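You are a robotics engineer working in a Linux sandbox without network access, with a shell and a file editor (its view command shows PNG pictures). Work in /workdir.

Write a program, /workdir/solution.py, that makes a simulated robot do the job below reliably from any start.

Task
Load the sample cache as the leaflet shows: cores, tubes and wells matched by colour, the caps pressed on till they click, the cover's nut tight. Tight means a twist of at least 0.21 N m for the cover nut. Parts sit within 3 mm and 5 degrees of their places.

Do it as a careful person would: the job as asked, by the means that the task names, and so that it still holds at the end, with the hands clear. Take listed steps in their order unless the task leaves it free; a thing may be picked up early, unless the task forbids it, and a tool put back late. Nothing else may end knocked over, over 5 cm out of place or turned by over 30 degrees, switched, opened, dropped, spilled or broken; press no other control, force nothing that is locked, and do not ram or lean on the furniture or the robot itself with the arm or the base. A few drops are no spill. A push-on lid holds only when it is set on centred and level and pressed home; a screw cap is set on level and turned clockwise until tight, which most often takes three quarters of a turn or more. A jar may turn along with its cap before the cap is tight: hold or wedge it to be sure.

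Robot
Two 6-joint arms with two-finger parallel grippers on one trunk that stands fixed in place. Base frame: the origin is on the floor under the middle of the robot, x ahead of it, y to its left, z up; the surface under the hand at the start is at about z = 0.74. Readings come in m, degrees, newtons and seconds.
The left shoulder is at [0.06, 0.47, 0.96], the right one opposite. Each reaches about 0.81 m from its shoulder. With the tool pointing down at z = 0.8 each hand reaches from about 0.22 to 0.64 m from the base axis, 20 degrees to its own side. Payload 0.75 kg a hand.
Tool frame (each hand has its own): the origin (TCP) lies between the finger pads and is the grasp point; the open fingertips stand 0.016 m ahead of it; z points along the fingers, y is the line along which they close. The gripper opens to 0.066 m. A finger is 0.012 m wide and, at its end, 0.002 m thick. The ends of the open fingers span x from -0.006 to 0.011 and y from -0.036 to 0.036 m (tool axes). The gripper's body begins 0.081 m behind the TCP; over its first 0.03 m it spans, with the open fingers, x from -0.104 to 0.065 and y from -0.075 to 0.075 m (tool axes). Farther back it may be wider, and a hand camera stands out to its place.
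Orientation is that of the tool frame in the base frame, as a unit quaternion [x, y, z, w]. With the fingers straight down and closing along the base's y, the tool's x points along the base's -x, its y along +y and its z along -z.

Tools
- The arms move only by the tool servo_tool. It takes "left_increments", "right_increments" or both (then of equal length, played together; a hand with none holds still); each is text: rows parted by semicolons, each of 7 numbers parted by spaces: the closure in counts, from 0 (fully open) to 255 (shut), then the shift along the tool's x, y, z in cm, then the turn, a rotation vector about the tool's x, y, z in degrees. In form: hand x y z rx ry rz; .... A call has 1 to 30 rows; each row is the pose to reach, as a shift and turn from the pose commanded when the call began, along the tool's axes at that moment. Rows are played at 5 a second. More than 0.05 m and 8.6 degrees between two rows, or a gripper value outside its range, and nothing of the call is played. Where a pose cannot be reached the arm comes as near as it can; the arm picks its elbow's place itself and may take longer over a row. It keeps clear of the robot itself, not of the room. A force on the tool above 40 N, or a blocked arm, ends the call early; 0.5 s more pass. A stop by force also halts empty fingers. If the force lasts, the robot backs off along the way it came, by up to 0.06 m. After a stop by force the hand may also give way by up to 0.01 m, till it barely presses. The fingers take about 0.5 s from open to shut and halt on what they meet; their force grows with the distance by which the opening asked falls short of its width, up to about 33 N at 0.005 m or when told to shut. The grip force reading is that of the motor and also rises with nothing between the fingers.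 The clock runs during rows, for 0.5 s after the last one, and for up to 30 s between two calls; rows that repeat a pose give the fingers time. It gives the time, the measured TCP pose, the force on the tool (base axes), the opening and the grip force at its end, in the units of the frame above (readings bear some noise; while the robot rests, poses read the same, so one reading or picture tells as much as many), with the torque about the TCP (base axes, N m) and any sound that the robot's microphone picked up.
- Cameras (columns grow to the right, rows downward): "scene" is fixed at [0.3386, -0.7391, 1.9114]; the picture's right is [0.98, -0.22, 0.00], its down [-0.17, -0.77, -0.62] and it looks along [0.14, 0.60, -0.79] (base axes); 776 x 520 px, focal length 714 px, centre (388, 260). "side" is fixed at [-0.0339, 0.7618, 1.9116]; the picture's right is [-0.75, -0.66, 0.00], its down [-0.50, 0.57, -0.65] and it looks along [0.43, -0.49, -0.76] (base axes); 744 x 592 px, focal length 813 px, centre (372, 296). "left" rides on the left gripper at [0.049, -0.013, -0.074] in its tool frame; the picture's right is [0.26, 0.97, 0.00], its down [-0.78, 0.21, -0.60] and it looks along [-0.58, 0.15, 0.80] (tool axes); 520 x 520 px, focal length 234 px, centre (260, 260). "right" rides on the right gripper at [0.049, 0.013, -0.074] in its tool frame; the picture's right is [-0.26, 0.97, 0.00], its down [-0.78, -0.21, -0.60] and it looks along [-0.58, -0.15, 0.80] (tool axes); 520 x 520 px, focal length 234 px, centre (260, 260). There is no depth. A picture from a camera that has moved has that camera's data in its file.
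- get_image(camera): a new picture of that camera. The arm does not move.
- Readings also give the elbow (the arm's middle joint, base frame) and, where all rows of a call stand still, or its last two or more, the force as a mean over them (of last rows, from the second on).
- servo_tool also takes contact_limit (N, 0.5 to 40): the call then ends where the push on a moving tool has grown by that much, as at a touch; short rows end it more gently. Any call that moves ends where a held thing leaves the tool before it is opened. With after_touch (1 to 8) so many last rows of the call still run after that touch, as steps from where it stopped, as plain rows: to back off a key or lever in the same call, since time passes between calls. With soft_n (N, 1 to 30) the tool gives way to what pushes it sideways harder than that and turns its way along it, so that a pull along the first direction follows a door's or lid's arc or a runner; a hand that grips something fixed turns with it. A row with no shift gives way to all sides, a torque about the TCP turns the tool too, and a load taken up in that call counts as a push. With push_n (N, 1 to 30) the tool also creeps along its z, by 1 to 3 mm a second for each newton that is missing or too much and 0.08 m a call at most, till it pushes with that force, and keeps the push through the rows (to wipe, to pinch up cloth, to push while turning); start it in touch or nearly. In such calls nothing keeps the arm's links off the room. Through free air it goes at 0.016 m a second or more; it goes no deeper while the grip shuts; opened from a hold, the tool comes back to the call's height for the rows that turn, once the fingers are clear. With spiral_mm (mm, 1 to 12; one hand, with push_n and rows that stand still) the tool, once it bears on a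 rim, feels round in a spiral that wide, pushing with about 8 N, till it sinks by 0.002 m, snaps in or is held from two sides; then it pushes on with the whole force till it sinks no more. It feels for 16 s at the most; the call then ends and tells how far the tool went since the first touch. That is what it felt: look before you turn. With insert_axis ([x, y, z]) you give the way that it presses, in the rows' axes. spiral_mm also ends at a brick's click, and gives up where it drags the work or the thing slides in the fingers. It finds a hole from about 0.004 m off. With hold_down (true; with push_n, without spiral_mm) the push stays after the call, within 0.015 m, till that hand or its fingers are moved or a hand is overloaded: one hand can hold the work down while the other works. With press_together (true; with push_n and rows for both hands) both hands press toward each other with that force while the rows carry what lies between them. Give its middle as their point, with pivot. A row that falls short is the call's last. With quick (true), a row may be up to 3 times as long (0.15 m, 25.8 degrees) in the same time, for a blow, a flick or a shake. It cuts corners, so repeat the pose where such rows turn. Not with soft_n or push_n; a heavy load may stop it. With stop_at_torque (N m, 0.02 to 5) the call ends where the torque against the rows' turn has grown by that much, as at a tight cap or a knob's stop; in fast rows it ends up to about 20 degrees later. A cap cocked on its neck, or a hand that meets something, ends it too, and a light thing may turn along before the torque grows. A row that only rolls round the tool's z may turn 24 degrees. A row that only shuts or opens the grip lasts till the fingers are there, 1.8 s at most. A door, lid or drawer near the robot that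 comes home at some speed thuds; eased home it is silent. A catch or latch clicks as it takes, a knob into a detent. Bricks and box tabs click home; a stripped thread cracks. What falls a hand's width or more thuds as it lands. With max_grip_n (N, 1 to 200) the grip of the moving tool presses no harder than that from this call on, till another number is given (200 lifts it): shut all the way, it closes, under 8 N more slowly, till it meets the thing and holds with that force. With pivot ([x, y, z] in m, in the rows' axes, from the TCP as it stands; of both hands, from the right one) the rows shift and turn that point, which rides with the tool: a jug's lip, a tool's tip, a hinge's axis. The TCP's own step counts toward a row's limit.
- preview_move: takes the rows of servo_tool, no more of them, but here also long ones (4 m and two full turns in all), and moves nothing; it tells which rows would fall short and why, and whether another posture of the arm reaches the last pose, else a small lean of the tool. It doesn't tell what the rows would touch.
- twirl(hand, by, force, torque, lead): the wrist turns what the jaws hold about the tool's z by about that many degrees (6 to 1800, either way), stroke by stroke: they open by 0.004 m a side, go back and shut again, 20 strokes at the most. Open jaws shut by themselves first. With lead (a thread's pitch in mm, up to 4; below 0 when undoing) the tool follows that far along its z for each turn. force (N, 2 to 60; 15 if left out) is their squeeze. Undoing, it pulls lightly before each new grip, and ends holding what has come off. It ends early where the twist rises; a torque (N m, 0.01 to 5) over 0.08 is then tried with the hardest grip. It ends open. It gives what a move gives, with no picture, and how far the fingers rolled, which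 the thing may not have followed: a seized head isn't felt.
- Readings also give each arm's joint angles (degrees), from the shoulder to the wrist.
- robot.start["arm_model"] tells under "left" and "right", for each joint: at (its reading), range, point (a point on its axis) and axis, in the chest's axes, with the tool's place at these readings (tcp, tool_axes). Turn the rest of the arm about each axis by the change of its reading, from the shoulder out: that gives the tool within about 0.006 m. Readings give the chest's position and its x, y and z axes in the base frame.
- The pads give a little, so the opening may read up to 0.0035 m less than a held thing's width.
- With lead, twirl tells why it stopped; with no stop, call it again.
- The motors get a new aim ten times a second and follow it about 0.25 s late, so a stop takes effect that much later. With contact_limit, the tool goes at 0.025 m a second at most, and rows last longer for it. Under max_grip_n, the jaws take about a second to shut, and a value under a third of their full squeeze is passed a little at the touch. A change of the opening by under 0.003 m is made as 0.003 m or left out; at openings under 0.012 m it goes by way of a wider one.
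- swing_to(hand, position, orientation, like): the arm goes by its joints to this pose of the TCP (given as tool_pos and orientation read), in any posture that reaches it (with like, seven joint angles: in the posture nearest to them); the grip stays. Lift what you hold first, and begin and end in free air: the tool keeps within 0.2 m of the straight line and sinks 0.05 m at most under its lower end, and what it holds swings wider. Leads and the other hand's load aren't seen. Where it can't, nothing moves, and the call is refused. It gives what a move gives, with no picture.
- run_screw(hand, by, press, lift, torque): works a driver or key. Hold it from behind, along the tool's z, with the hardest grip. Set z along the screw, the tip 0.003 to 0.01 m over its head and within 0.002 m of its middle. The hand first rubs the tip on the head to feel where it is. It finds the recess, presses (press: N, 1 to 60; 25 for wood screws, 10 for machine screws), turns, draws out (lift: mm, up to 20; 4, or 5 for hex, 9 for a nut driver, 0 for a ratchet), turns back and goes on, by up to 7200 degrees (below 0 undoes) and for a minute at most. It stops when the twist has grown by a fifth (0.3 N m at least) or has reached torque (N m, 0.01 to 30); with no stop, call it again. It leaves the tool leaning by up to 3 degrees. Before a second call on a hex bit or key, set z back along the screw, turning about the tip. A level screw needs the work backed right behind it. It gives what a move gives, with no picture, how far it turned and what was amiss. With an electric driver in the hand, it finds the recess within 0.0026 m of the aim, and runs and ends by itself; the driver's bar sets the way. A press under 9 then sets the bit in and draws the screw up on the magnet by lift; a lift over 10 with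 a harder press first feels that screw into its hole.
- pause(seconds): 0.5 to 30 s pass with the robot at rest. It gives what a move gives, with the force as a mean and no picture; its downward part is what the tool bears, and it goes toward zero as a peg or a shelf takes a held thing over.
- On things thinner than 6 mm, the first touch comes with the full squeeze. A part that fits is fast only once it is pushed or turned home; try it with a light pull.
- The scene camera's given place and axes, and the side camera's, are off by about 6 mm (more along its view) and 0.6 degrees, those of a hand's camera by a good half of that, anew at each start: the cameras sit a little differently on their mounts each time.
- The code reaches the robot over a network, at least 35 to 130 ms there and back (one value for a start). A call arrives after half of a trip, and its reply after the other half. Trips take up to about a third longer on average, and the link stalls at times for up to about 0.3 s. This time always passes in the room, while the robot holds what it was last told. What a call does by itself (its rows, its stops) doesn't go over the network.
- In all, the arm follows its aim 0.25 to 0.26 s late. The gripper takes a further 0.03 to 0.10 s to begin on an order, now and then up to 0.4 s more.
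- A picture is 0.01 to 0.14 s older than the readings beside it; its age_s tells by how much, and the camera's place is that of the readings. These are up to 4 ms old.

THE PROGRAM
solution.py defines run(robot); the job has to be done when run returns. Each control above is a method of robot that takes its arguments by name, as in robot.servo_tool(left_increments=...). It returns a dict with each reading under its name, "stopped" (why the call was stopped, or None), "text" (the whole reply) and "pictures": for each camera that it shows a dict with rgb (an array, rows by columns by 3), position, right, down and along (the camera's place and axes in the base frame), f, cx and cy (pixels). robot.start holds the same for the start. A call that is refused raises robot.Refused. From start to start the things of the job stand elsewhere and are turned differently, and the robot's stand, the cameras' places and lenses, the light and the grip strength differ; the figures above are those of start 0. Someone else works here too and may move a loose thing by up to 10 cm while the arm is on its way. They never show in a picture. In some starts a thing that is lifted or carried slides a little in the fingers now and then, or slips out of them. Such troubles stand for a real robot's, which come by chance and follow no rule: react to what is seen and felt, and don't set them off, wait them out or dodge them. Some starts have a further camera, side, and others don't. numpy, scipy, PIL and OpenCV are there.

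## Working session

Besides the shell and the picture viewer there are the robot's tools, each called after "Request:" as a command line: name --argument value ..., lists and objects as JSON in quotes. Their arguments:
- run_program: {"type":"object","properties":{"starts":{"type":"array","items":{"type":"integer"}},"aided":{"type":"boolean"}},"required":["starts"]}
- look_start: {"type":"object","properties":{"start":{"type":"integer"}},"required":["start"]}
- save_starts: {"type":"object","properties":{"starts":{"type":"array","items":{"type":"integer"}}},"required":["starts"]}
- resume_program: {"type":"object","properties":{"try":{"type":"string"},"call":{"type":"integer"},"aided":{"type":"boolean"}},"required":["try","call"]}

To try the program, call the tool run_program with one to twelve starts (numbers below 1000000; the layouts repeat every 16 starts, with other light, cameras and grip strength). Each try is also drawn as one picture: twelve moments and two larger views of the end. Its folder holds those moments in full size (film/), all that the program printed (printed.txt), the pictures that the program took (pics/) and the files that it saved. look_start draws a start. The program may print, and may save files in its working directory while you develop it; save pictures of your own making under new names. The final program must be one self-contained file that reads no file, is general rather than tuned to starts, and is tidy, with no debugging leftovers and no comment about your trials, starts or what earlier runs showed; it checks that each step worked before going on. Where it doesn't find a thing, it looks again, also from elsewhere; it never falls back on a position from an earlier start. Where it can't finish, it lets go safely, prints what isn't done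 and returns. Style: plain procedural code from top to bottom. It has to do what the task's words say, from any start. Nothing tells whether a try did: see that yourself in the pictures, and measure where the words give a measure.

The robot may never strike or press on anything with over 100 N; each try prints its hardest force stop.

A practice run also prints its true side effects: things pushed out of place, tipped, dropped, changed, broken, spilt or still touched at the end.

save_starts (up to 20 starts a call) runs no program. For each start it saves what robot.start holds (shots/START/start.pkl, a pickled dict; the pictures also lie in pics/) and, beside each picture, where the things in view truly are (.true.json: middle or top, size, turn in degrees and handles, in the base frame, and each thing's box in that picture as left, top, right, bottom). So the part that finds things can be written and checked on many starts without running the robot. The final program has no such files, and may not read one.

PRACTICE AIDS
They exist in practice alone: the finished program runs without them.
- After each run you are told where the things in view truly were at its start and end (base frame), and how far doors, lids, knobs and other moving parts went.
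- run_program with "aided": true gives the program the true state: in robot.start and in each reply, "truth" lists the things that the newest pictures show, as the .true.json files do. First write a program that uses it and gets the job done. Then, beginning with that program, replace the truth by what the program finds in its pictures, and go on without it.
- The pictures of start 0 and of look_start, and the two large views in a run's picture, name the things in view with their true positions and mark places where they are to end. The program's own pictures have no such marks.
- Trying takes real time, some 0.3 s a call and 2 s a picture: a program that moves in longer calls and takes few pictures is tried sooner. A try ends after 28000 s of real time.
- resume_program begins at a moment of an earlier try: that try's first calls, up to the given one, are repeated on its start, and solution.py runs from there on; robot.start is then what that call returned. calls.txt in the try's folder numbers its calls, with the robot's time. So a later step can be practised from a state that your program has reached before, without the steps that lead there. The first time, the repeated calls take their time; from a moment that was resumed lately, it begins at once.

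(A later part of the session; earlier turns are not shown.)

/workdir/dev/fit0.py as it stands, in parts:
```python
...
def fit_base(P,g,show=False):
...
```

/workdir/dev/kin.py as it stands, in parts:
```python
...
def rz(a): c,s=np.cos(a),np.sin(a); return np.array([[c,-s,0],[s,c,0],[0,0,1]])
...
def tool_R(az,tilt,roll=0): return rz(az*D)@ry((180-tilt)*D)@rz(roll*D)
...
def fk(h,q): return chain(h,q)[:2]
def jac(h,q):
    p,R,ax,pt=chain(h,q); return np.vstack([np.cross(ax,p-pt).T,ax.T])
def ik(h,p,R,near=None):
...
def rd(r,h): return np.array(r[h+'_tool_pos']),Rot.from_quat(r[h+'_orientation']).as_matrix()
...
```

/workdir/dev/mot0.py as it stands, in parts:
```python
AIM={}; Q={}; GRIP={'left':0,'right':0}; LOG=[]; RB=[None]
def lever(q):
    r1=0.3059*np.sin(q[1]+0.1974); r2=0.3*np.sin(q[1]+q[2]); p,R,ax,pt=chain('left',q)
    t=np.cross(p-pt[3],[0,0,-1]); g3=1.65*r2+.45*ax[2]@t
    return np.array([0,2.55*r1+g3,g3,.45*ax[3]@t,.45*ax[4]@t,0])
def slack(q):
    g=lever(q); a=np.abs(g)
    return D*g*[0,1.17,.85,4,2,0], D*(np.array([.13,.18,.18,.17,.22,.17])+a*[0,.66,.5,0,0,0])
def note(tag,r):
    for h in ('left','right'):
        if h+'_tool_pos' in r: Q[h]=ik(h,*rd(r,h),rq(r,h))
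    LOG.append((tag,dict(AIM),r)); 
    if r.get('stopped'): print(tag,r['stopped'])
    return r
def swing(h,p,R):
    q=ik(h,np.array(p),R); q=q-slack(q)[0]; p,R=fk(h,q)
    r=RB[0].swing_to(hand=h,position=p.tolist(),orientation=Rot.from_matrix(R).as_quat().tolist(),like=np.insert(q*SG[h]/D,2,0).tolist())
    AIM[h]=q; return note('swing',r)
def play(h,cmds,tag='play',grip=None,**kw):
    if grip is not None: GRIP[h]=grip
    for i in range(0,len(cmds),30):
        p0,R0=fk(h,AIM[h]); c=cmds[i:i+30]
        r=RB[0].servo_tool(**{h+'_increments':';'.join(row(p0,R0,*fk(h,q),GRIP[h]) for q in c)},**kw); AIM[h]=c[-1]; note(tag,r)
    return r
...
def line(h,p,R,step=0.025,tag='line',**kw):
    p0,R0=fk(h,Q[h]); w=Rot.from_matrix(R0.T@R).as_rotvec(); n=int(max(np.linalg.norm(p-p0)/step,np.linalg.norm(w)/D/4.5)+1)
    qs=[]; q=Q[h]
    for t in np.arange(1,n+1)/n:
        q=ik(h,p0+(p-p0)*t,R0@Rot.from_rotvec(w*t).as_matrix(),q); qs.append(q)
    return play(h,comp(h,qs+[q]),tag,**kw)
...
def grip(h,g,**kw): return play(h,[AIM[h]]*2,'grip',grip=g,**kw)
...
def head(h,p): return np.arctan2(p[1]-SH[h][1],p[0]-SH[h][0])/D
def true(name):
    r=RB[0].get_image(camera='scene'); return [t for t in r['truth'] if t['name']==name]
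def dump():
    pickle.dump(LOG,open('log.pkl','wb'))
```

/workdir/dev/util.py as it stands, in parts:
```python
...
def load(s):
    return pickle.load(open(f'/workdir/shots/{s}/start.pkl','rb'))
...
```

Request:
run_program --starts '[14,4,1]' --aided true

```text
start 14: the program crashed; ended at 30 s after 37 calls; force stops 0; side effects: cache base is still touched; picture: runs/005_start14/film.png
truly, at the start (base frame, m): cache base middle [0.528, 0.158, 0.803], turned -93.0 degrees; black tube middle [0.635, 0.426, 0.775], turned 83.0 degrees; black basalt core middle [0.496, 0.326, 0.777], turned 100.0 degrees; red tube middle [0.561, 0.337, 0.783], turned 100.0 degrees; red sandstone core middle [0.506, 0.272, 0.777], turned 100.0 degrees; green tube middle [0.571, 0.283, 0.783], turned 100.0 degrees; green olivine core middle [0.487, 0.38, 0.777], turned 100.0 degrees; brass spacer middle [0.592, 0.029, 0.778], turned -96.0 degrees; cache cover middle [0.664, -0.13, 0.756], turned -79.0 degrees; seal cap middle [0.553, -0.007, 0.76], turned -85.0 degrees; seal cap middle [0.507, -0.024, 0.76], turned 87.0 degrees; seal cap middle [0.448, -0.125, 0.752], turned -5.0 degrees; cover nut middle [0.5, -0.139, 0.756], turned 87.0 degrees; core holder middle [0.529, 0.332, 0.752], turned -80.0 degrees; blue t-shirt middle [0.54, 0.56, 0.769], its own corners (two of the hem, then the upper outer ends) [[0.642, 0.512, 0.742], [0.543, 0.624, 0.741], [0.543, 0.603, 0.76], [0.576, 0.481, 0.741]], the middle of its top edge [0.472, 0.583, 0.745], 21% lying open; cap board middle [0.57, -0.053, 0.753], turned -93.0 degrees
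truly, at the end (base frame, m): cache base middle [0.52, 0.164, 0.803], turned -88.0 degrees; black tube middle [0.635, 0.426, 0.775], turned 83.0 degrees; black basalt core middle [0.496, 0.326, 0.777], turned 100.0 degrees; red tube middle [0.561, 0.337, 0.783], turned 100.0 degrees; red sandstone core middle [0.506, 0.272, 0.777], turned 100.0 degrees; green tube middle [0.571, 0.283, 0.783], turned 100.0 degrees; green olivine core middle [0.487, 0.38, 0.777], turned 100.0 degrees; brass spacer middle [0.592, 0.029, 0.778], turned -96.0 degrees; cache cover middle [0.664, -0.13, 0.756], turned -79.0 degrees; seal cap middle [0.553, -0.007, 0.76], turned -85.0 degrees; seal cap middle [0.507, -0.024, 0.76], turned 87.0 degrees; seal cap middle [0.448, -0.125, 0.752], turned -5.0 degrees; cover nut middle [0.5, -0.139, 0.756], turned 87.0 degrees; core holder middle [0.529, 0.332, 0.752], turned -80.0 degrees; cap board middle [0.57, -0.053, 0.753], turned -93.0 degrees; orange shorts middle [0.773, 0.191, 0.767], its own corners (two of the hem, then the upper outer ends) [[0.773, 0.237, 0.742], [0.771, 0.137, 0.741], [0.764, 0.133, 0.773], [0.717, 0.145, 0.741]], the middle of its top edge [0.783, 0.108, 0.77], 27% lying open
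ght_moment: [0.06, -0.01, -0.02]
right_grip_width: 0.066
right_grip_force: 0.1
right_joint angles: [49.1, -3.6, 0.0, 126.8, 0.1, 57.1, -0.9]
right_elbow: [0.087, -0.4392, 1.2632]
left joints allow a turn about the tool's z of: [240.0, -230.0]
chest position: [0.0001, 0.0001, 0.96]
chest axes: [[1.0, 0.0, -0.0001], [0.0, 1.0, 0.0], [0.0001, 0.0, 1.0]]
line stopped in row 8 (left hand): the arm was blocked; the commanded pose is now the measured one
time: 30.1
left_tool_pos: [0.5302, 0.1786, 0.8255]
left_orientation: [0.251, 0.907, -0.096, 0.323]
left_wrist_force: [3.9, -3.1, -3.2]
left_moment: [-0.04, 0.16, -0.05]
left_grip_width: 0.0078
left_grip_force: 26.9
left_joint angles: [31.7, 31.4, 0.0, 101.7, 1.2, 7.5, -0.4]
left_elbow: [0.2359, 0.3608, 1.1849]
right_tool_pos: [0.2503, -0.2497, 0.8991]
right_orientation: [-0.422, 0.906, -0.001, -0.002]
right_wrist_force: [0.6, 0.1, -0.2]
right_moment: [-0.1, 0.11, 0.02]
right_grip_width: 0.066
right_grip_force: 0.0
right_joint angles: [49.1, -3.6, 0.0, 126.8, 0.1, 57.0, -0.9]
right_elbow: [0.087, -0.4392, 1.2632]
left joints allow a turn about the tool's z of: [180.0, -180.0]
chest position: [0.0002, 0.0001, 0.96]
chest axes: [[1.0, 0.0, -0.0002], [0.0, 1.0, 0.0], [0.0002, 0.0, 1.0]]
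stops so far: 1
stopped in row 8 (left hand): the arm was blocked; the commanded pose is now the measured one
[{'name': 'cache base', 'centre': [0.52, 0.164, 0.803], 'size': [0.108, 0.108, 0.125], 'yaw': -88.0, 'tilt': 0, 'foot_top_z': [0.74, 0.866]}] [0.0022 0.0206 0.0005]
Traceback (most recent call last):
  File "solution.py", line 81, in run
    try: main(robot)
         ~~~~^^^^^^^
  File "solution.py", line 94, in main
    line(h,p2+[0,0,.06],R2,0.015); pic(h,'held'); print(true('cache base'))
    ~~~~^^^^^^^^^^^^^^^^^^^^^^^^^
  File "solution.py", line 67, in line
    return play(h,comp(h,qs+[q]),tag,**kw)
  File "solution.py", line 55, in play
    r=RB[0].servo_tool(**{h+'_increments':';'.join(row(p0,R0,*fk(h,q),GRIP[h]) for q in c)},**kw); AIM[h]=c[-1]; note(tag,r)
Refused: row 1 steps farther than a row can; nothing moved

start 4: the program crashed; ended at 31 s after 37 calls; force stops 0; side effects: cache base is still touched; picture: runs/005_start4/film.png
truly, at the start (base frame, m): cache base middle [0.588, 0.054, 0.803], turned 174.0 degrees; black tube middle [0.576, 0.302, 0.783], turned 92.0 degrees; black basalt core middle [0.512, 0.245, 0.777], turned 92.0 degrees; red tube middle [0.634, 0.306, 0.775], turned -64.0 degrees; red sandstone core middle [0.514, 0.19, 0.777], turned 92.0 degrees; green tube middle [0.58, 0.192, 0.783], turned 92.0 degrees; green olivine core middle [0.51, 0.3, 0.777], turned 92.0 degrees; brass spacer middle [0.666, -0.05, 0.77], turned 150.0 degrees; cache cover middle [0.587, -0.225, 0.756], turned 78.0 degrees; seal cap middle [0.534, -0.087, 0.76], turned -5.0 degrees; seal cap middle [0.487, -0.102, 0.76], turned 103.0 degrees; seal cap middle [0.482, -0.174, 0.76], turned -105.0 degrees; cover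 nut middle [0.493, -0.245, 0.756], turned 90.0 degrees; core holder middle [0.545, 0.246, 0.752], turned -88.0 degrees; cap board middle [0.558, -0.155, 0.753], turned -90.0 degrees; blue t-shirt middle [0.54, 0.46, 0.769], its own corners (two of the hem, then the upper outer ends) [[0.642, 0.412, 0.742], [0.543, 0.524, 0.741], [0.543, 0.503, 0.76], [0.576, 0.381, 0.741]], the middle of its top edge [0.472, 0.483, 0.745], 21% lying open
truly, at the end (base frame, m): cache base middle [0.582, 0.057, 0.805], turned 173.0 degrees; black tube middle [0.576, 0.302, 0.783], turned 92.0 degrees; black basalt core middle [0.512, 0.245, 0.777], turned 92.0 degrees; red tube middle [0.634, 0.306, 0.775], turned -64.0 degrees; red sandstone core middle [0.514, 0.19, 0.777], turned 92.0 degrees; green tube middle [0.58, 0.192, 0.783], turned 92.0 degrees; green olivine core middle [0.51, 0.3, 0.777], turned 92.0 degrees; brass spacer middle [0.666, -0.05, 0.77], turned 150.0 degrees; cache cover middle [0.587, -0.225, 0.756], turned 78.0 degrees; seal cap middle [0.534, -0.087, 0.76], turned -5.0 degrees; seal cap middle [0.487, -0.102, 0.76], turned 103.0 degrees; seal cap middle [0.482, -0.174, 0.76], turned -105.0 degrees; cover nut middle [0.493, -0.245, 0.756], turned 90.0 degrees; orange shorts middle [0.773, 0.091, 0.767], its own corners (two of the hem, then the upper outer ends) [[0.773, 0.137, 0.742], [0.771, 0.037, 0.741], [0.764, 0.033, 0.773], [0.717, 0.045, 0.741]], the middle of its top edge [0.783, 0.008, 0.77], 27% lying open; core holder middle [0.545, 0.246, 0.752], turned -88.0 degrees; cap board middle [0.558, -0.155, 0.753], turned -90.0 degrees
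: [0.2679, 0.3018, 1.1089]
right_tool_pos: [0.2504, -0.2494, 0.8996]
right_orientation: [-0.421, 0.907, 0.001, -0.001]
right_wrist_force: [0.4, 1.1, -0.5]
right_mean force: [0.44, 0.7, -0.48]
right_moment: [0.01, -0.05, 0.0]
right_grip_width: 0.066
right_grip_force: 0.0
right_joint angles: [49.1, -3.6, 0.0, 126.7, 0.2, 57.0, -0.8]
right_elbow: [0.0869, -0.4391, 1.2627]
left joints allow a turn about the tool's z of: [170.0, -170.0]
chest position: [0.0001, -0.0001, 0.96]
chest axes: [[1.0, 0.0, 0.0001], [0.0, 1.0, 0.0], [-0.0001, 0.0, 1.0]]
time: 30.4
left_tool_pos: [0.5768, 0.0524, 0.8271]
left_orientation: [0.312, 0.885, -0.115, 0.326]
left_wrist_force: [23.1, -21.0, -20.1]
left_moment: [-0.19, -0.23, 0.01]
left_grip_width: 0.0077
left_grip_force: 33.0
left_joint angles: [38.9, 49.1, 0.0, 67.0, 0.0, 23.4, -0.1]
left_elbow: [0.267, 0.3031, 1.1111]
right_tool_pos: [0.2504, -0.2494, 0.8996]
right_orientation: [-0.421, 0.907, 0.001, -0.001]
right_wrist_force: [1.2, 1.2, -0.1]
right_moment: [-0.01, -0.01, 0.0]
right_grip_width: 0.066
right_grip_force: 0.2
right_joint angles: [49.1, -3.6, 0.0, 126.7, 0.2, 57.0, -0.8]
right_elbow: [0.0859, -0.439, 1.2631]
left joints allow a turn about the tool's z of: [170.0, -170.0]
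chest position: [0.0004, -0.0002, 0.96]
chest axes: [[1.0, 0.0, -0.0002], [0.0, 1.0, 0.0001], [0.0002, -0.0001, 1.0]]
[{'name': 'cache base', 'centre': [0.582, 0.057, 0.805], 'size': [0.108, 0.108, 0.125], 'yaw': 173.0, 'tilt': 5, 'foot_top_z': [0.736, 0.873]}] [-0.0112 -0.0016  0.0021]
Traceback (most recent call last):
  File "solution.py", line 81, in run
    try: main(robot)
         ~~~~^^^^^^^
  File "solution.py", line 94, in main
    line(h,p2+[0,0,.06],R2,0.015); pic(h,'held'); print(true('cache base'))
    ~~~~^^^^^^^^^^^^^^^^^^^^^^^^^
  File "solution.py", line 67, in line
    return play(h,comp(h,qs+[q]),tag,**kw)
  File "solution.py", line 55, in play
    r=RB[0].servo_tool(**{h+'_increments':';'.join(row(p0,R0,*fk(h,q),GRIP[h]) for q in c)},**kw); AIM[h]=c[-1]; note(tag,r)
Refused: row 1 steps farther than a row can; nothing moved

start 1: the program ran to its end; ended at 283 s after 256 calls; force stops 0; side effects: none; picture: runs/005_start1/film.png
truly, at the start (base frame, m): cache base middle [0.531, 0.057, 0.803], turned 107.0 degrees; black tube middle [0.571, 0.288, 0.783], turned 83.0 degrees; black basalt core middle [0.498, 0.242, 0.777], turned 83.0 degrees; red tube middle [0.564, 0.234, 0.783], turned 83.0 degrees; red sandstone core middle [0.492, 0.187, 0.777], turned 83.0 degrees; green tube middle [0.557, 0.179, 0.783], turned 83.0 degrees; green olivine core middle [0.505, 0.296, 0.777], turned 83.0 degrees; brass spacer middle [0.624, -0.118, 0.778], turned -70.0 degrees; cache cover middle [0.646, -0.231, 0.756], turned 2.0 degrees; seal cap middle [0.56, -0.076, 0.76], turned 102.0 degrees; seal cap middle [0.497, -0.108, 0.76], turned 19.0 degrees; seal cap middle [0.476, -0.176, 0.76], turned -58.0 degrees; cover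 nut middle [0.523, -0.276, 0.752], turned -2.0 degrees; core holder middle [0.531, 0.238, 0.752], turned -97.0 degrees; blue t-shirt middle [0.54, 0.461, 0.769], its own corners (two of the hem, then the upper outer ends) [[0.641, 0.413, 0.742], [0.543, 0.524, 0.741], [0.543, 0.503, 0.76], [0.576, 0.381, 0.741]], the middle of its top edge [0.472, 0.483, 0.745], 21% lying open; cap board middle [0.554, -0.153, 0.753], turned -95.0 degrees
truly, at the end (base frame, m): cache base middle [0.448, 0.054, 0.803], turned 107.0 degrees; black tube middle [0.571, 0.288, 0.783], turned 83.0 degrees; black basalt core middle [0.498, 0.242, 0.777], turned 83.0 degrees; red tube middle [0.564, 0.234, 0.783], turned 83.0 degrees; red sandstone core middle [0.492, 0.187, 0.777], turned 83.0 degrees; green tube middle [0.557, 0.179, 0.783], turned 83.0 degrees; green olivine core middle [0.505, 0.296, 0.777], turned 83.0 degrees; brass spacer middle [0.624, -0.118, 0.778], turned -70.0 degrees; cache cover middle [0.646, -0.231, 0.756], turned 2.0 degrees; seal cap middle [0.56, -0.076, 0.76], turned 102.0 degrees; seal cap middle [0.497, -0.108, 0.76], turned 19.0 degrees; seal cap middle [0.476, -0.176, 0.76], turned -58.0 degrees; cover nut middle [0.523, -0.276, 0.752], turned -2.0 degrees; blue t-shirt middle [0.526, -0.427, 0.768], its own corners (two of the hem, then the upper outer ends) [[0.548, -0.345, 0.742], [0.625, -0.51, 0.749], [0.503, -0.484, 0.741], [0.509, -0.4, 0.741]], the middle of its top edge [0.506, -0.492, 0.743], 20% lying open; blue t-shirt middle [0.54, 0.461, 0.769], its own corners (two of the hem, then the upper outer ends) [[0.641, 0.413, 0.742], [0.543, 0.524, 0.741], [0.543, 0.503, 0.76], [0.576, 0.381, 0.741]], the middle of its top edge [0.472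, 0.483, 0.745], 21% lying open; core holder middle [0.531, 0.238, 0.752], turned -97.0 degrees
[-0.422, 0.907, 0.0, -0.002]
right_wrist_force: [-0.5, 0.2, -1.0]
right_mean force: [0.13, 0.58, -0.09]
right_moment: [-0.02, -0.06, -0.03]
right_grip_width: 0.0658
right_grip_force: 0.1
right_joint angles: [49.1, -3.6, 0.0, 126.7, 0.1, 57.2, -0.8]
right_elbow: [0.0868, -0.439, 1.2628]
left joints allow a turn about the tool's z of: [180.0, -180.0]
chest position: [0.0001, -0.0001, 0.9601]
chest axes: [[1.0, 0.0, 0.0], [0.0, 1.0, 0.0], [0.0, 0.0, 1.0]]
time: 31.1
left_tool_pos: [0.5294, 0.057, 0.8849]
left_orientation: [0.327, 0.864, -0.134, 0.357]
left_wrist_force: [-0.3, -0.2, -3.9]
left_moment: [-0.11, -0.06, -0.03]
left_grip_width: 0.0
left_grip_force: 22.9
left_joint angles: [41.3, 35.1, 0.0, 83.7, -0.1, 16.3, 0.0]
left_elbow: [0.226, 0.324, 1.1711]
right_tool_pos: [0.2502, -0.2493, 0.8995]
right_orientation: [-0.422, 0.907, 0.0, -0.002]
right_wrist_force: [0.3, 0.3, -0.8]
right_moment: [0.0, -0.05, 0.01]
right_grip_width: 0.0658
right_grip_force: 0.1
right_joint angles: [49.1, -3.6, 0.0, 126.7, 0.1, 57.2, -0.8]
right_elbow: [0.0868, -0.439, 1.2628]
left joints allow a turn about the tool's z of: [170.0, -170.0]
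chest position: [0.0001, -0.0001, 0.9601]
chest axes: [[1.0, 0.0, 0.0], [0.0, 1.0, 0.0], [0.0, 0.0, 1.0]]
[{'name': 'cache base', 'centre': [0.448, 0.054, 0.803], 'size': [0.108, 0.108, 0.125], 'yaw': 107.0, 'tilt': 0, 'foot_top_z': [0.74, 0.865]}] [-1.6000000e-03  6.9388939e-18  5.9900000e-02]
[{'name': 'cache base', 'centre': [0.448, 0.054, 0.803], 'size': [0.108, 0.108, 0.125], 'yaw': 107.0, 'tilt': 0, 'foot_top_z': [0.74, 0.865]}]
time: 38.3
left_tool_pos: [0.3495, 0.0207, 0.8243]
left_orientation: [0.442, 0.812, -0.183, 0.334]
left_wrist_force: [-1.3, 0.1, 2.8]
left_moment: [0.07, 0.07, 0.04]
left_grip_width: 0.0
left_grip_force: 22.9
left_joint angles: [57.1, 29.0, 0.0, 110.2, -2.9, -4.0, 2.9]
left_elbow: [0.1669, 0.304, 1.1931]
right_tool_pos: [0.2502, -0.2495, 0.8996]
right_orientation: [-0.421, 0.907, 0.0, -0.002]
right_wrist_force: [0.7, 0.5, -0.4]
right_moment: [0.01, -0.04, 0.02]
right_grip_width: 0.0658
right_grip_force: 0.0
right_joint angles: [49.1, -3.6, 0.0, 126.6, 0.1, 57.2, -0.8]
right_elbow: [0.0868, -0.439, 1.2628]
left joints allow a turn about the tool's z of: [190.0, -180.0]
chest position: [0.0001, -0.0001, 0.9601]
chest axes: [[1.0, 0.0, 0.0], [0.0, 1.0, 0.0], [0.0, 0.0, 1.0]]
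[{'name': 'cache base', 'centre': [0.448, 0.054, 0.803], 'size': [0.108, 0.108, 0.125], 'yaw': 107.0, 'tilt': 0, 'foot_top_z': [0.74, 0.865]}]
```

```bash
cd /workdir; head -14 runs/005_start4/printed.txt; ls runs/005_start4/pics runs/005_start14/film | tr '\n' ' '; python3 - <<'EOF'
import cv2,numpy as np,glob
a=sorted(glob.glob('runs/005_start4/pics/*_left.png'))[-3:]+sorted(glob.glob('runs/005_start14/pics/*_left.png'))[-3:]
ims=[cv2.imread(n) for n in a]
cv2.imwrite('v/a.png',np.vstack([np.hstack(ims[:3]),np.hstack(ims[3:])]))
EOF
```

```text
0 0.066 0.1
70 0.048 0.0
140 0.03 0.0
190 0.017 0.0
225 0.008 0.0
255 0.0 26.1
0 0.066 0.1
70 0.048 0.1
140 0.03 0.0
190 0.017 0.0
225 0.008 0.1
255 0.0 25.5
time: 28.2
left_tool_pos: [0.5823, 0.0476, 0.8242]
runs/005_start14/film: 00_0s.png 01_6s.png 02_6s.png 03_12s.png 04_18s.png 05_18s.png 06_24s.png 07_24s.png 08_30s.png 09_30s.png 10_30s.png 11_30s.png  runs/005_start4/pics: 000_left.json 000_left.png 000_right.json 000_right.png 000_scene.json 000_scene.png 000_side.json 000_side.png 004_left.json 004_left.png 007_left.json 007_left.png 009_left.json 009_left.png 011_left.json 011_left.png 013_left.json 013_left.png 016_left.json 016_left.png 019_right.json 019_right.png 021_right.json 021_right.png 023_right.json 023_right.png 026_right.json 026_right.png 028_right.json 028_right.png 030_right.json 030_right.png 034_left.json 034_left.png 037_left.json 037_left.png 040_left.json 040_left.png 041_scene.json 041_scene.png 
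```

View /workdir/v/a.png

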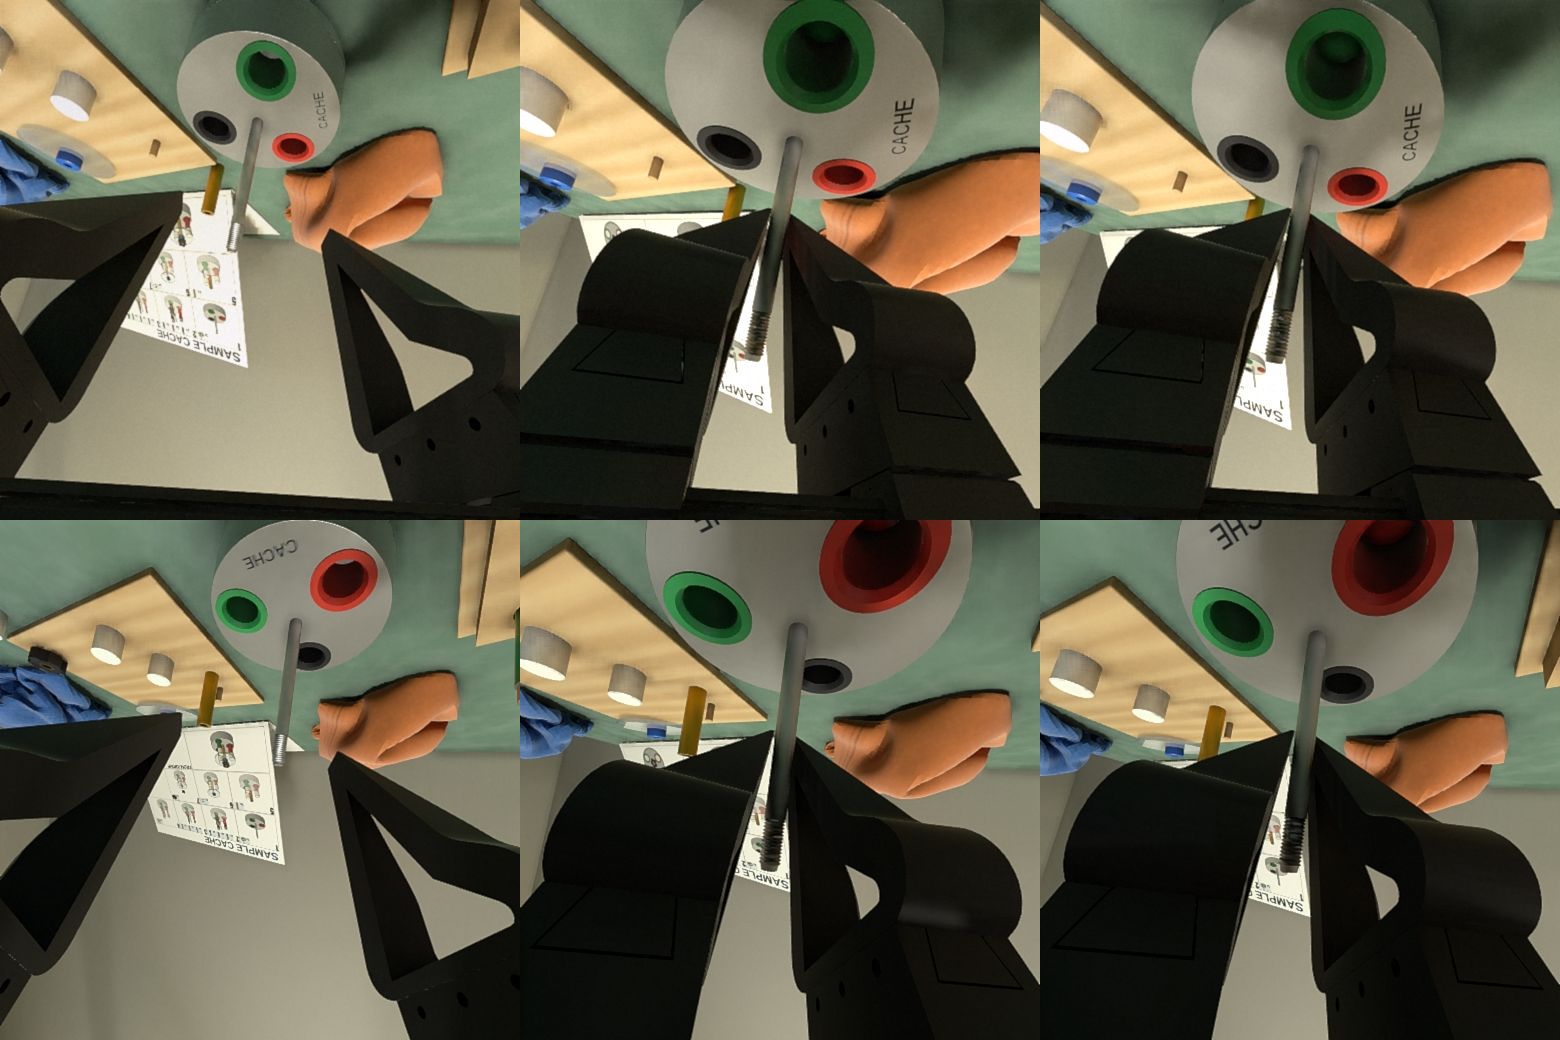

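View /workdir/runs/005_start14/film.png

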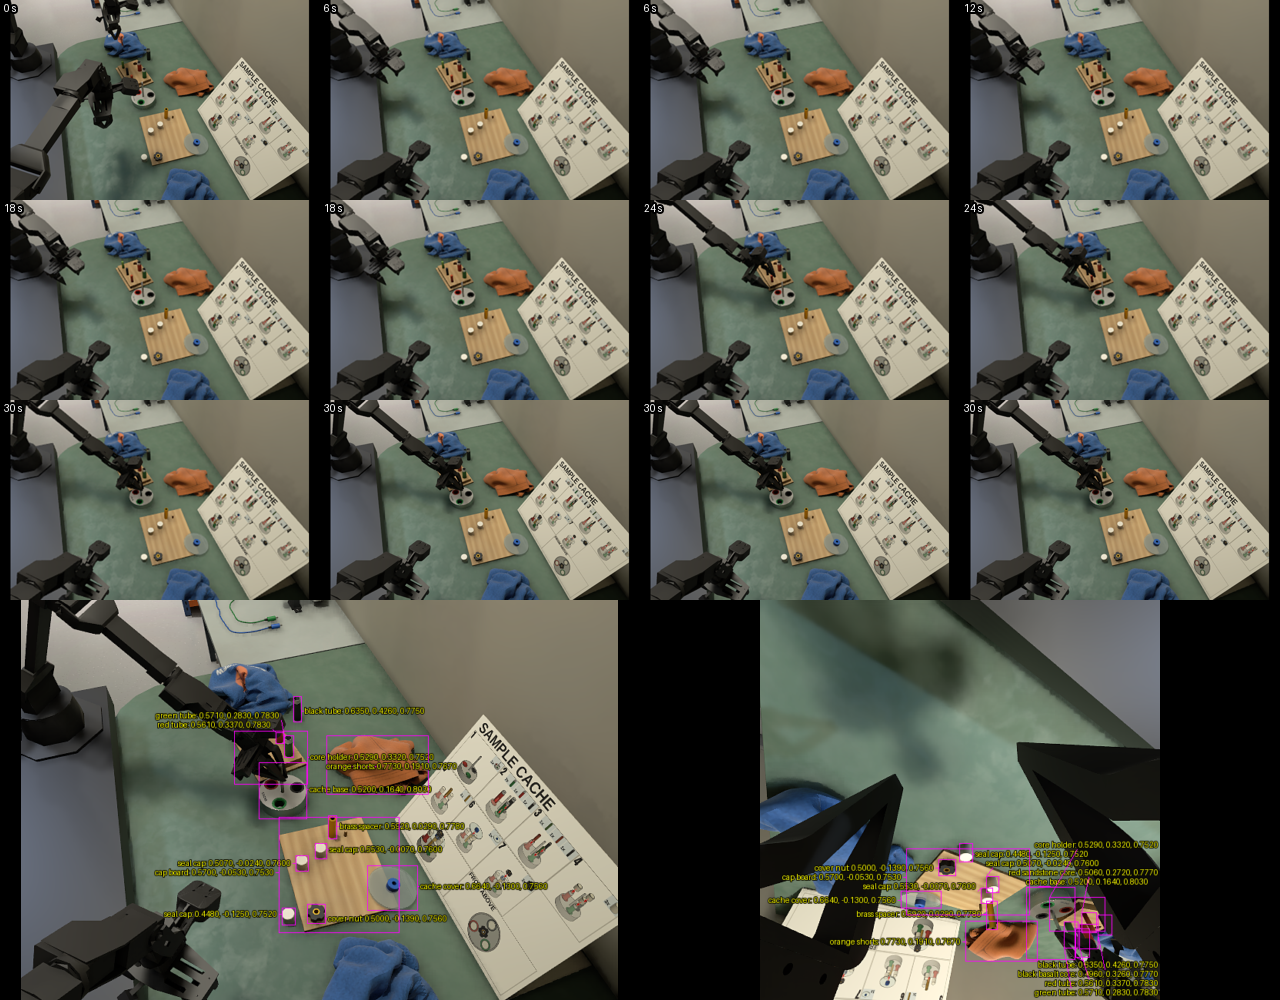

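```bash
cd /workdir; cat > dev/an6.py <<'EOF'
import sys; sys.path.insert(0,'/workdir/dev')
from fit0 import *
from plot import *
np.set_printoptions(precision=2,suppress=True,linewidth=200)
log=pickle.load(open('runs/005_start4/log.pkl','rb'))
for tag,cmd,r in log[-8:]:
    if 'left_tool_pos' in r:
        h='left'; q=ik(h,*rd(r,h),cmd[h]); F=np.r_[r[h+'_wrist_force'],r[h+'_moment']]
        print(tag,q/D,(cmd[h]-q)/D,F,jac(h,q).T@F)
log=pickle.load(open('runs/005_start1/log.pkl','rb'))
g=[.03504,.01641,.03,0.00055]; out={}
tr={'centre':[0.448, 0.054, 0.803],'yaw':107}
for h in ('left','right'):
    pics=[r['pictures'][h] for tag,c,r in log if tag=='cal' and h in r['pictures']]
    fm=cv2.dilate((np.max([p['rgb'].mean(2) for p in pics],0)<70).astype(np.uint8),np.ones((3,3))); F=[]
    for i,(tag,cmd,r) in enumerate(log):
        if tag!='cal' or h not in r['pictures']: continue
        P=r['pictures'][h]; P['b']=np.array(tr['centre']); P['fm']=fm
        o=fit_base(P,g)
        if o is None or o['ok'].sum()<110: continue
        R,t=o['pose']; Rt=rz((107+210)*D); tt=np.r_[tr['centre'][:2],.77]; E=Rt@R.T
        p,Rr=rd(log[i-1][2],h); pt=E@(p-t)+tt; q=ik(h,p,Rr,cmd[h])
        F.append(dict(q=q,true=(pt,E@Rr),dist=np.linalg.norm(P['position']-t),o=o,P={k:v for k,v in P.items() if k not in('rgb','fm')},rd=(p,Rr)))
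    print(h,len(pics),len(F)); out[h]=F
pickle.dump(out,open('dev/cal3.pkl','wb'))
EOF
python3 dev/an6.py; cat > dev/an7.py <<'EOF'
import sys; sys.path.insert(0,'/workdir/dev')
from fit0 import *
exec(open('dev/mot0.py').read())
np.set_printoptions(precision=2,suppress=True,linewidth=200)
out=pickle.load(open('dev/cal3.pkl','rb'))
for h,F in out.items():
    def res(x,mode):
        o=[]
        for f in F:
            q=f['q']; dq=x[:6]*D+(x[15:21]*D*lever(q) if mode>0 else 0)
            p,R=fk(h,q+dq); p=p+R@x[6:9]/1000+[x[12]/1000,x[13]/1000,x[21]/1000]; R=rz(x[14]*D)@R@Rot.from_rotvec(x[9:12]*D).as_matrix()
            E=R@f['true'][1].T; b=np.array([.448,.054,.77])
            o.append(np.r_[(p+E@(b-f['true'][0])-b)*1000/.3,Rot.from_matrix(E).as_rotvec()/D/.2])
        return np.r_[np.concatenate(o),x[:6]/2,x[6:9]/3.5,x[9:12]/.3,x[12:14]/(.3 if mode<2 else 10),x[14]/(.3 if mode<2 else 3),x[15:21]/[1,1,1,20,20,1],x[21]/(.3 if mode<2 else 10)]
    for mode in (0,1,2):
        r=least_squares(res,np.zeros(22),args=(mode,),loss='soft_l1',f_scale=2); x=r.x
        e=r.fun[:6*len(F)].reshape(-1,6)*[.3,.3,.3,.2,.2,.2]
        print(h,mode,'off',x[:6],'mount',x[6:12],'base',x[12:15],x[21:],'comp',x[15:21],'rms',e.std(0))
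    for f,ee in zip(F,e): print((f['q']/D).round(0),round(f['dist'],2),ee)
EOF
python3 dev/an7.py
```

```text
grip [-49.06  -3.73 126.93  -0.18  56.86   1.09] [-0.12 -0.84 -0.31  0.18  0.13 -0.28] [ 1.6  -2.1  -0.1   0.    0.04 -0.05] [-0.1  -0.11 -0.91 -0.03 -0.5   0.05]
line [-38.33  35.59  85.04   0.73  14.63  -0.56] [ 0.22 -0.38 -0.75 -0.56 -0.68  0.39] [-5.7   4.    1.7   0.05  0.14  0.  ] [-0.24 -0.32  1.51 -0.06  0.89 -0.03]
line [-38.24  49.34  69.35   0.29  16.29  -0.05] [ 0.14 -0.3  -1.22 -0.46  0.35  0.22] [-6.8   5.6   1.5  -0.07 -0.06  0.04] [ 0.17  0.1   1.82 -0.03  0.94 -0.04]
grip [-38.94  49.53  68.89  -0.32  16.88   0.13] [ 0.83 -0.48 -0.75  0.15 -0.24  0.04] [-6.    2.8   2.9   0.24  0.06  0.08] [-0.99 -0.88  0.86  0.    0.7   0.05]
line [-38.96  48.92  67.3    0.18  23.33  -0.26] [ 0.86 -7.4  -0.84 -0.01  0.58  0.09] [ 23.1  -21.   -20.1   -0.19  -0.23   0.01] [-1.2   8.91 -1.16 -0.15 -2.44 -0.01]
left 26 22
right 26 21
left 0 off [-0.14  0.17  0.08  0.23 -0.5   2.39] mount [-5.27  0.03  0.94 -0.04  0.28  0.05] base [-0.47  0.39 -0.05] [-0.23] comp [0. 0. 0. 0. 0. 0.] rms [0.14 0.2  0.21 0.15 0.15 0.08]
left 1 off [-0.16  0.11 -0.18  0.24 -0.47  2.4 ] mount [-5.2   0.05  1.83 -0.03  0.25  0.05] base [-0.32  0.27 -0.02] [-0.05] comp [ 0.   -0.06  0.65  2.97  0.92  0.  ] rms [0.14 0.19 0.24 0.13 0.13 0.06]
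left 2 off [-0.12  0.44 -0.2   0.24 -0.52  2.47] mount [-5.3   0.13  2.59 -0.01  0.26  0.05] base [-1.37  0.95  0.02] [1.35] comp [ 0.   -0.19  0.29  2.61  2.42  0.  ] rms [0.12 0.18 0.24 0.12 0.11 0.07]
[-29.  32.  77. -16.  65.  97.] 0.26 [-0.08 -0.13 -0.41 -0.26  0.19  0.02]
[-48.  22.  86.  -3.  65.   9.] 0.27 [-0.03 -0.12 -0.01 -0.05 -0.06 -0.01]
[-23.  53.  37. -26.  96. 101.] 0.29 [-0.21 -0.39 -0.56 -0.18  0.27  0.16]
[ -72.   33.   83.   38.   54. -120.] 0.27 [ 0.04  0.1  -0.13  0.12  0.09 -0.05]
[-60.  25.  90.   8.  52. -58.] 0.25 [ 0.14  0.28 -0.2  -0.04 -0.05  0.05]
[-32.  44.  42. -12.  90.  71.] 0.29 [0.17 0.25 0.16 0.02 0.17 0.01]
[-29.  35.  68. -23.  77.  98.] 0.26 [ 0.04 -0.01 -0.26 -0.21 -0.    0.03]
[-57.  25.  83.  10.  65. -90.] 0.26 [ 0.1  -0.37  0.13  0.02  0.06  0.01]
[-53.  21.  93.  -1.  54. -25.] 0.25 [-0.04 -0.12 -0.03  0.02 -0.02 -0.05]
[-37.   8. 111. -19.  43.  65.] 0.29 [-0.04 -0.18 -0.2  -0.29 -0.19 -0.01]
[-27.  28.  85. -21.  58.  79.] 0.27 [ 0.12  0.32  0.15 -0.11  0.01  0.04]
[-58.  42.  53.   9.  85. -63.] 0.25 [-0.08  0.02  0.04  0.06  0.   -0.03]
[-39.  33.  71. -10.  73.  95.] 0.23 [-0.08  0.07  0.06 -0.13  0.07 -0.  ]
[-45.  16. 105.   2.  41.  36.] 0.25 [ 0.19 -0.19 -0.02 -0.03 -0.12  0.19]
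[-41.  35.  60.  -1.  83.  21.] 0.27 [-0.1  -0.08  0.66  0.12  0.12 -0.03]
[ -67.   43.   54.   21.   81. -108.] 0.28 [ 0.09  0.13  0.15 -0.03 -0.01 -0.08]
[-37.  38.  65. -12.  67.  64.] 0.22 [-0.01  0.07  0.02 -0.01  0.05 -0.03]
[-50.  25.  73.   1.  76.   7.] 0.29 [-0.18  0.09  0.19  0.18  0.08  0.  ]
[-57.  26.  82.   9.  57. -55.] 0.25 [-0.11  0.09  0.09  0.07  0.06 -0.02]
[-72.  29.  85.  50.  63. 103.] 0.27 [-0.16 -0.01 -0.06 -0.05 -0.14 -0.17]
[-46.  42.  51.   2.  79. 158.] 0.24 [ 0.04  0.15  0.13  0.02 -0.15 -0.02]
[-43.  40.  45.   1.  93.  94.] 0.29 [ 0.23 -0.02  0.07  0.01 -0.03 -0.  ]
right 0 off [-0.16  0.04 -0.03  0.44  0.15  2.11] mount [ 1.6  -1.99 -0.34  0.21  0.25  0.04] base [0.15 0.29 0.18] [-0.07] comp [0. 0. 0. 0. 0. 0.] rms [0.17 0.18 0.18 0.11 0.13 0.09]
right 1 off [-0.17  0.12 -0.03  0.45  0.17  2.11] mount [ 1.57 -1.96  0.09  0.22  0.25  0.04] base [0.09 0.2  0.18] [0.04] comp [-0.   -0.09 -0.06  1.13  1.58  0.  ] rms [0.17 0.15 0.22 0.1  0.11 0.09]
right 2 off [-0.24  0.07 -0.04  0.45  0.18  2.08] mount [ 1.63 -1.99 -0.01  0.22  0.24  0.04] base [-0.25  0.9   0.22] [0.04] comp [ 0.   -0.06  0.08  1.33  1.11  0.  ] rms [0.17 0.14 0.22 0.1  0.1  0.09]
[52. 50. 40. -1. 88. -9.] 0.24 [-0.06 -0.15  0.19 -0.15  0.06  0.  ]
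[55. 36. 70. -2. 65. 34.] 0.24 [ 0.09  0.01 -0.03  0.09 -0.1  -0.08]
[55. 41. 51. -2. 82. -6.] 0.27 [-0.2  -0.02  0.22 -0.08 -0.03 -0.01]
[53. 44. 40. -2. 87. 15.] 0.29 [-0.32  0.1   0.32 -0.08  0.03  0.03]
[59. 32. 63. -6. 71. 22.] 0.3 [-0.28 -0.06  0.06 -0.17  0.01 -0.08]
[52. 47. 50. -3. 76. 11.] 0.22 [ 0.17 -0.09  0.34 -0.04  0.08 -0.04]
[ 38.  26.  91.  40.  51. -64.] 0.28 [ 0.07  0.12 -0.37  0.17 -0.03  0.02]
[52. 24. 90. -6. 45. 11.] 0.27 [ 0.19  0.08 -0.27  0.15 -0.07 -0.23]
[ 30.  59.  28.  31.  85. -69.] 0.29 [-0.14  0.36 -0.37 -0.05  0.18  0.05]
[ 44.  36.  74.  15.  45. -69.] 0.23 [-0.02 -0.16  0.03  0.05  0.05  0.01]
[ 66.  36.  66. -17.  69. 100.] 0.27 [ 0.03  0.2  -0.01 -0.05 -0.25  0.1 ]
[ 40.  39.  62.  17.  71. -33.] 0.27 [-0.15 -0.04 -0.11  0.08  0.07  0.01]
[58. 53. 27. -0. 99. 58.] 0.28 [-0.03 -0.04  0.2  -0.11 -0.06 -0.03]
[ 51.  37.  66.  -1.  59. -17.] 0.24 [ 0.15 -0.07  0.22  0.05  0.03 -0.04]
[ 65.  51.  33. -13.  92.  90.] 0.27 [-0.21  0.04  0.12 -0.13 -0.19  0.09]
[ 49.  38.  61.   8.  71. -39.] 0.26 [ 0.07  0.09 -0.02 -0.07 -0.14 -0.03]
[ 76.  49.  47. -33.  78.  66.] 0.28 [ 0.31 -0.1  -0.39 -0.19 -0.11  0.24]
[58. 43. 58. -8. 66.  5.] 0.22 [ 0.24  0.08 -0.12 -0.01 -0.14 -0.06]
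[ 73.  57.  38. -49.  91. -47.] 0.25 [ 0.08  0.14 -0.15  0.01 -0.16  0.01]
[36. 27. 91. 55. 49. 55.] 0.27 [ 0.06 -0.24  0.18  0.08  0.02 -0.03]
[  68.   63.   29.  -44.   81. -122.] 0.21 [-0.11 -0.23 -0.11  0.11 -0.1   0.08]
```

```bash
cd /workdir; python3 - <<'EOF'
s=open('dev/mot0.py').read()
s=s.replace("AIM[h]=c[-1]; note(tag,r)","AIM[h]=c[-1]; note(tag,r)\n        if r['stopped']:\n            if 'measured one' in r['stopped']: AIM[h]=Q[h].copy()\n            break")
open('dev/mot0.py','w').write(s)
EOF
cat dev/kin.py dev/mot0.py > solution.py; cat >> solution.py <<'EOF'
np.set_printoptions(precision=2,suppress=True,linewidth=200)
OUT=open('out.txt','w')
def run(robot):
    RB[0]=robot; note('start',robot.start)
    try: main(robot)
    finally: dump(); OUT.close()
def show(tag,h,r):
    F=np.r_[r[h+'_wrist_force'],r[h+'_moment']]
    print(tag,fk(h,Q[h])[0]*1000,Q[h]/D,(AIM[h]-Q[h]+slack(Q[h])[0])/D,F,r['stopped'],file=OUT)
def ramp(h,q,tag,n=4):
    return play(h,[AIM[h]+(q-AIM[h])*t for t in np.r_[np.arange(1,n+1)/n,1]],tag)
def main(robot):
    swing('right',[0.25,-0.30,0.95],tool_R(50,0)); h='left'
    swing(h,[0.3,0.15,0.85],tool_R(-50,0)); grip(h,255)
    for tilt in (0,40):
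        R=tool_R(-50,tilt); line(h,np.array([.3,.15,.80]),R); r=line(h,np.array([.3,.15,.765]),R,.005); q0=Q[h].copy(); show('above',h,r)
        r=line(h,np.array([.3,.15,.750]),R,.003); show('touch',h,r); q0=Q[h].copy(); J=jac(h,q0)
        for F in (0,4,8,12,16,20,0):
            r=ramp(h,q0-slack(q0)[0]+J.T@[0,0,-F,0,0,0]/[80,80,80,80,80,80],'press'); show('press%d'%F,h,r)
        line(h,np.array([.3,.15,.85]),R)
    grip(h,0)
    b=np.array(true('cache base')[0]['centre'])
    for k in range(2):
        az=head(h,b); R=tool_R(az,35); p=np.r_[b[:2],0.793]
        line(h,p-0.1*R[:,2],R); b=np.array(true('cache base')[0]['centre'])
    p=np.r_[b[:2],0.793]
    line(h,p,R,0.01); r=grip(h,255); show('grip',h,r)
    p0=fk(h,Q[h])[0]; R0=fk(h,Q[h])[1]; u=np.array([-1,0,0.]); extra=np.zeros(6)
    for i in range(40):
        pn=fk(h,Q[h])[0]; s=(pn-p0)@u
        if pn[0]<0.37: break
        qd=ik(h,p0+u*(s+0.012),R0,Q[h]); e=AIM[h]+slack(Q[h])[0]-Q[h]
        r=ramp(h,qd-slack(qd)[0]+e*0.85,'drag'); show('drag',h,r)
        if i%4==3: print(true('cache base')[0],file=OUT)
        if r['stopped']: break
    r=ramp(h,Q[h]-slack(Q[h])[0],'relax'); show('relax',h,r); grip(h,0); p,R=fk(h,Q[h]); line(h,p-.1*R[:,2],R)
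EOF
```

```text
(no output)
```

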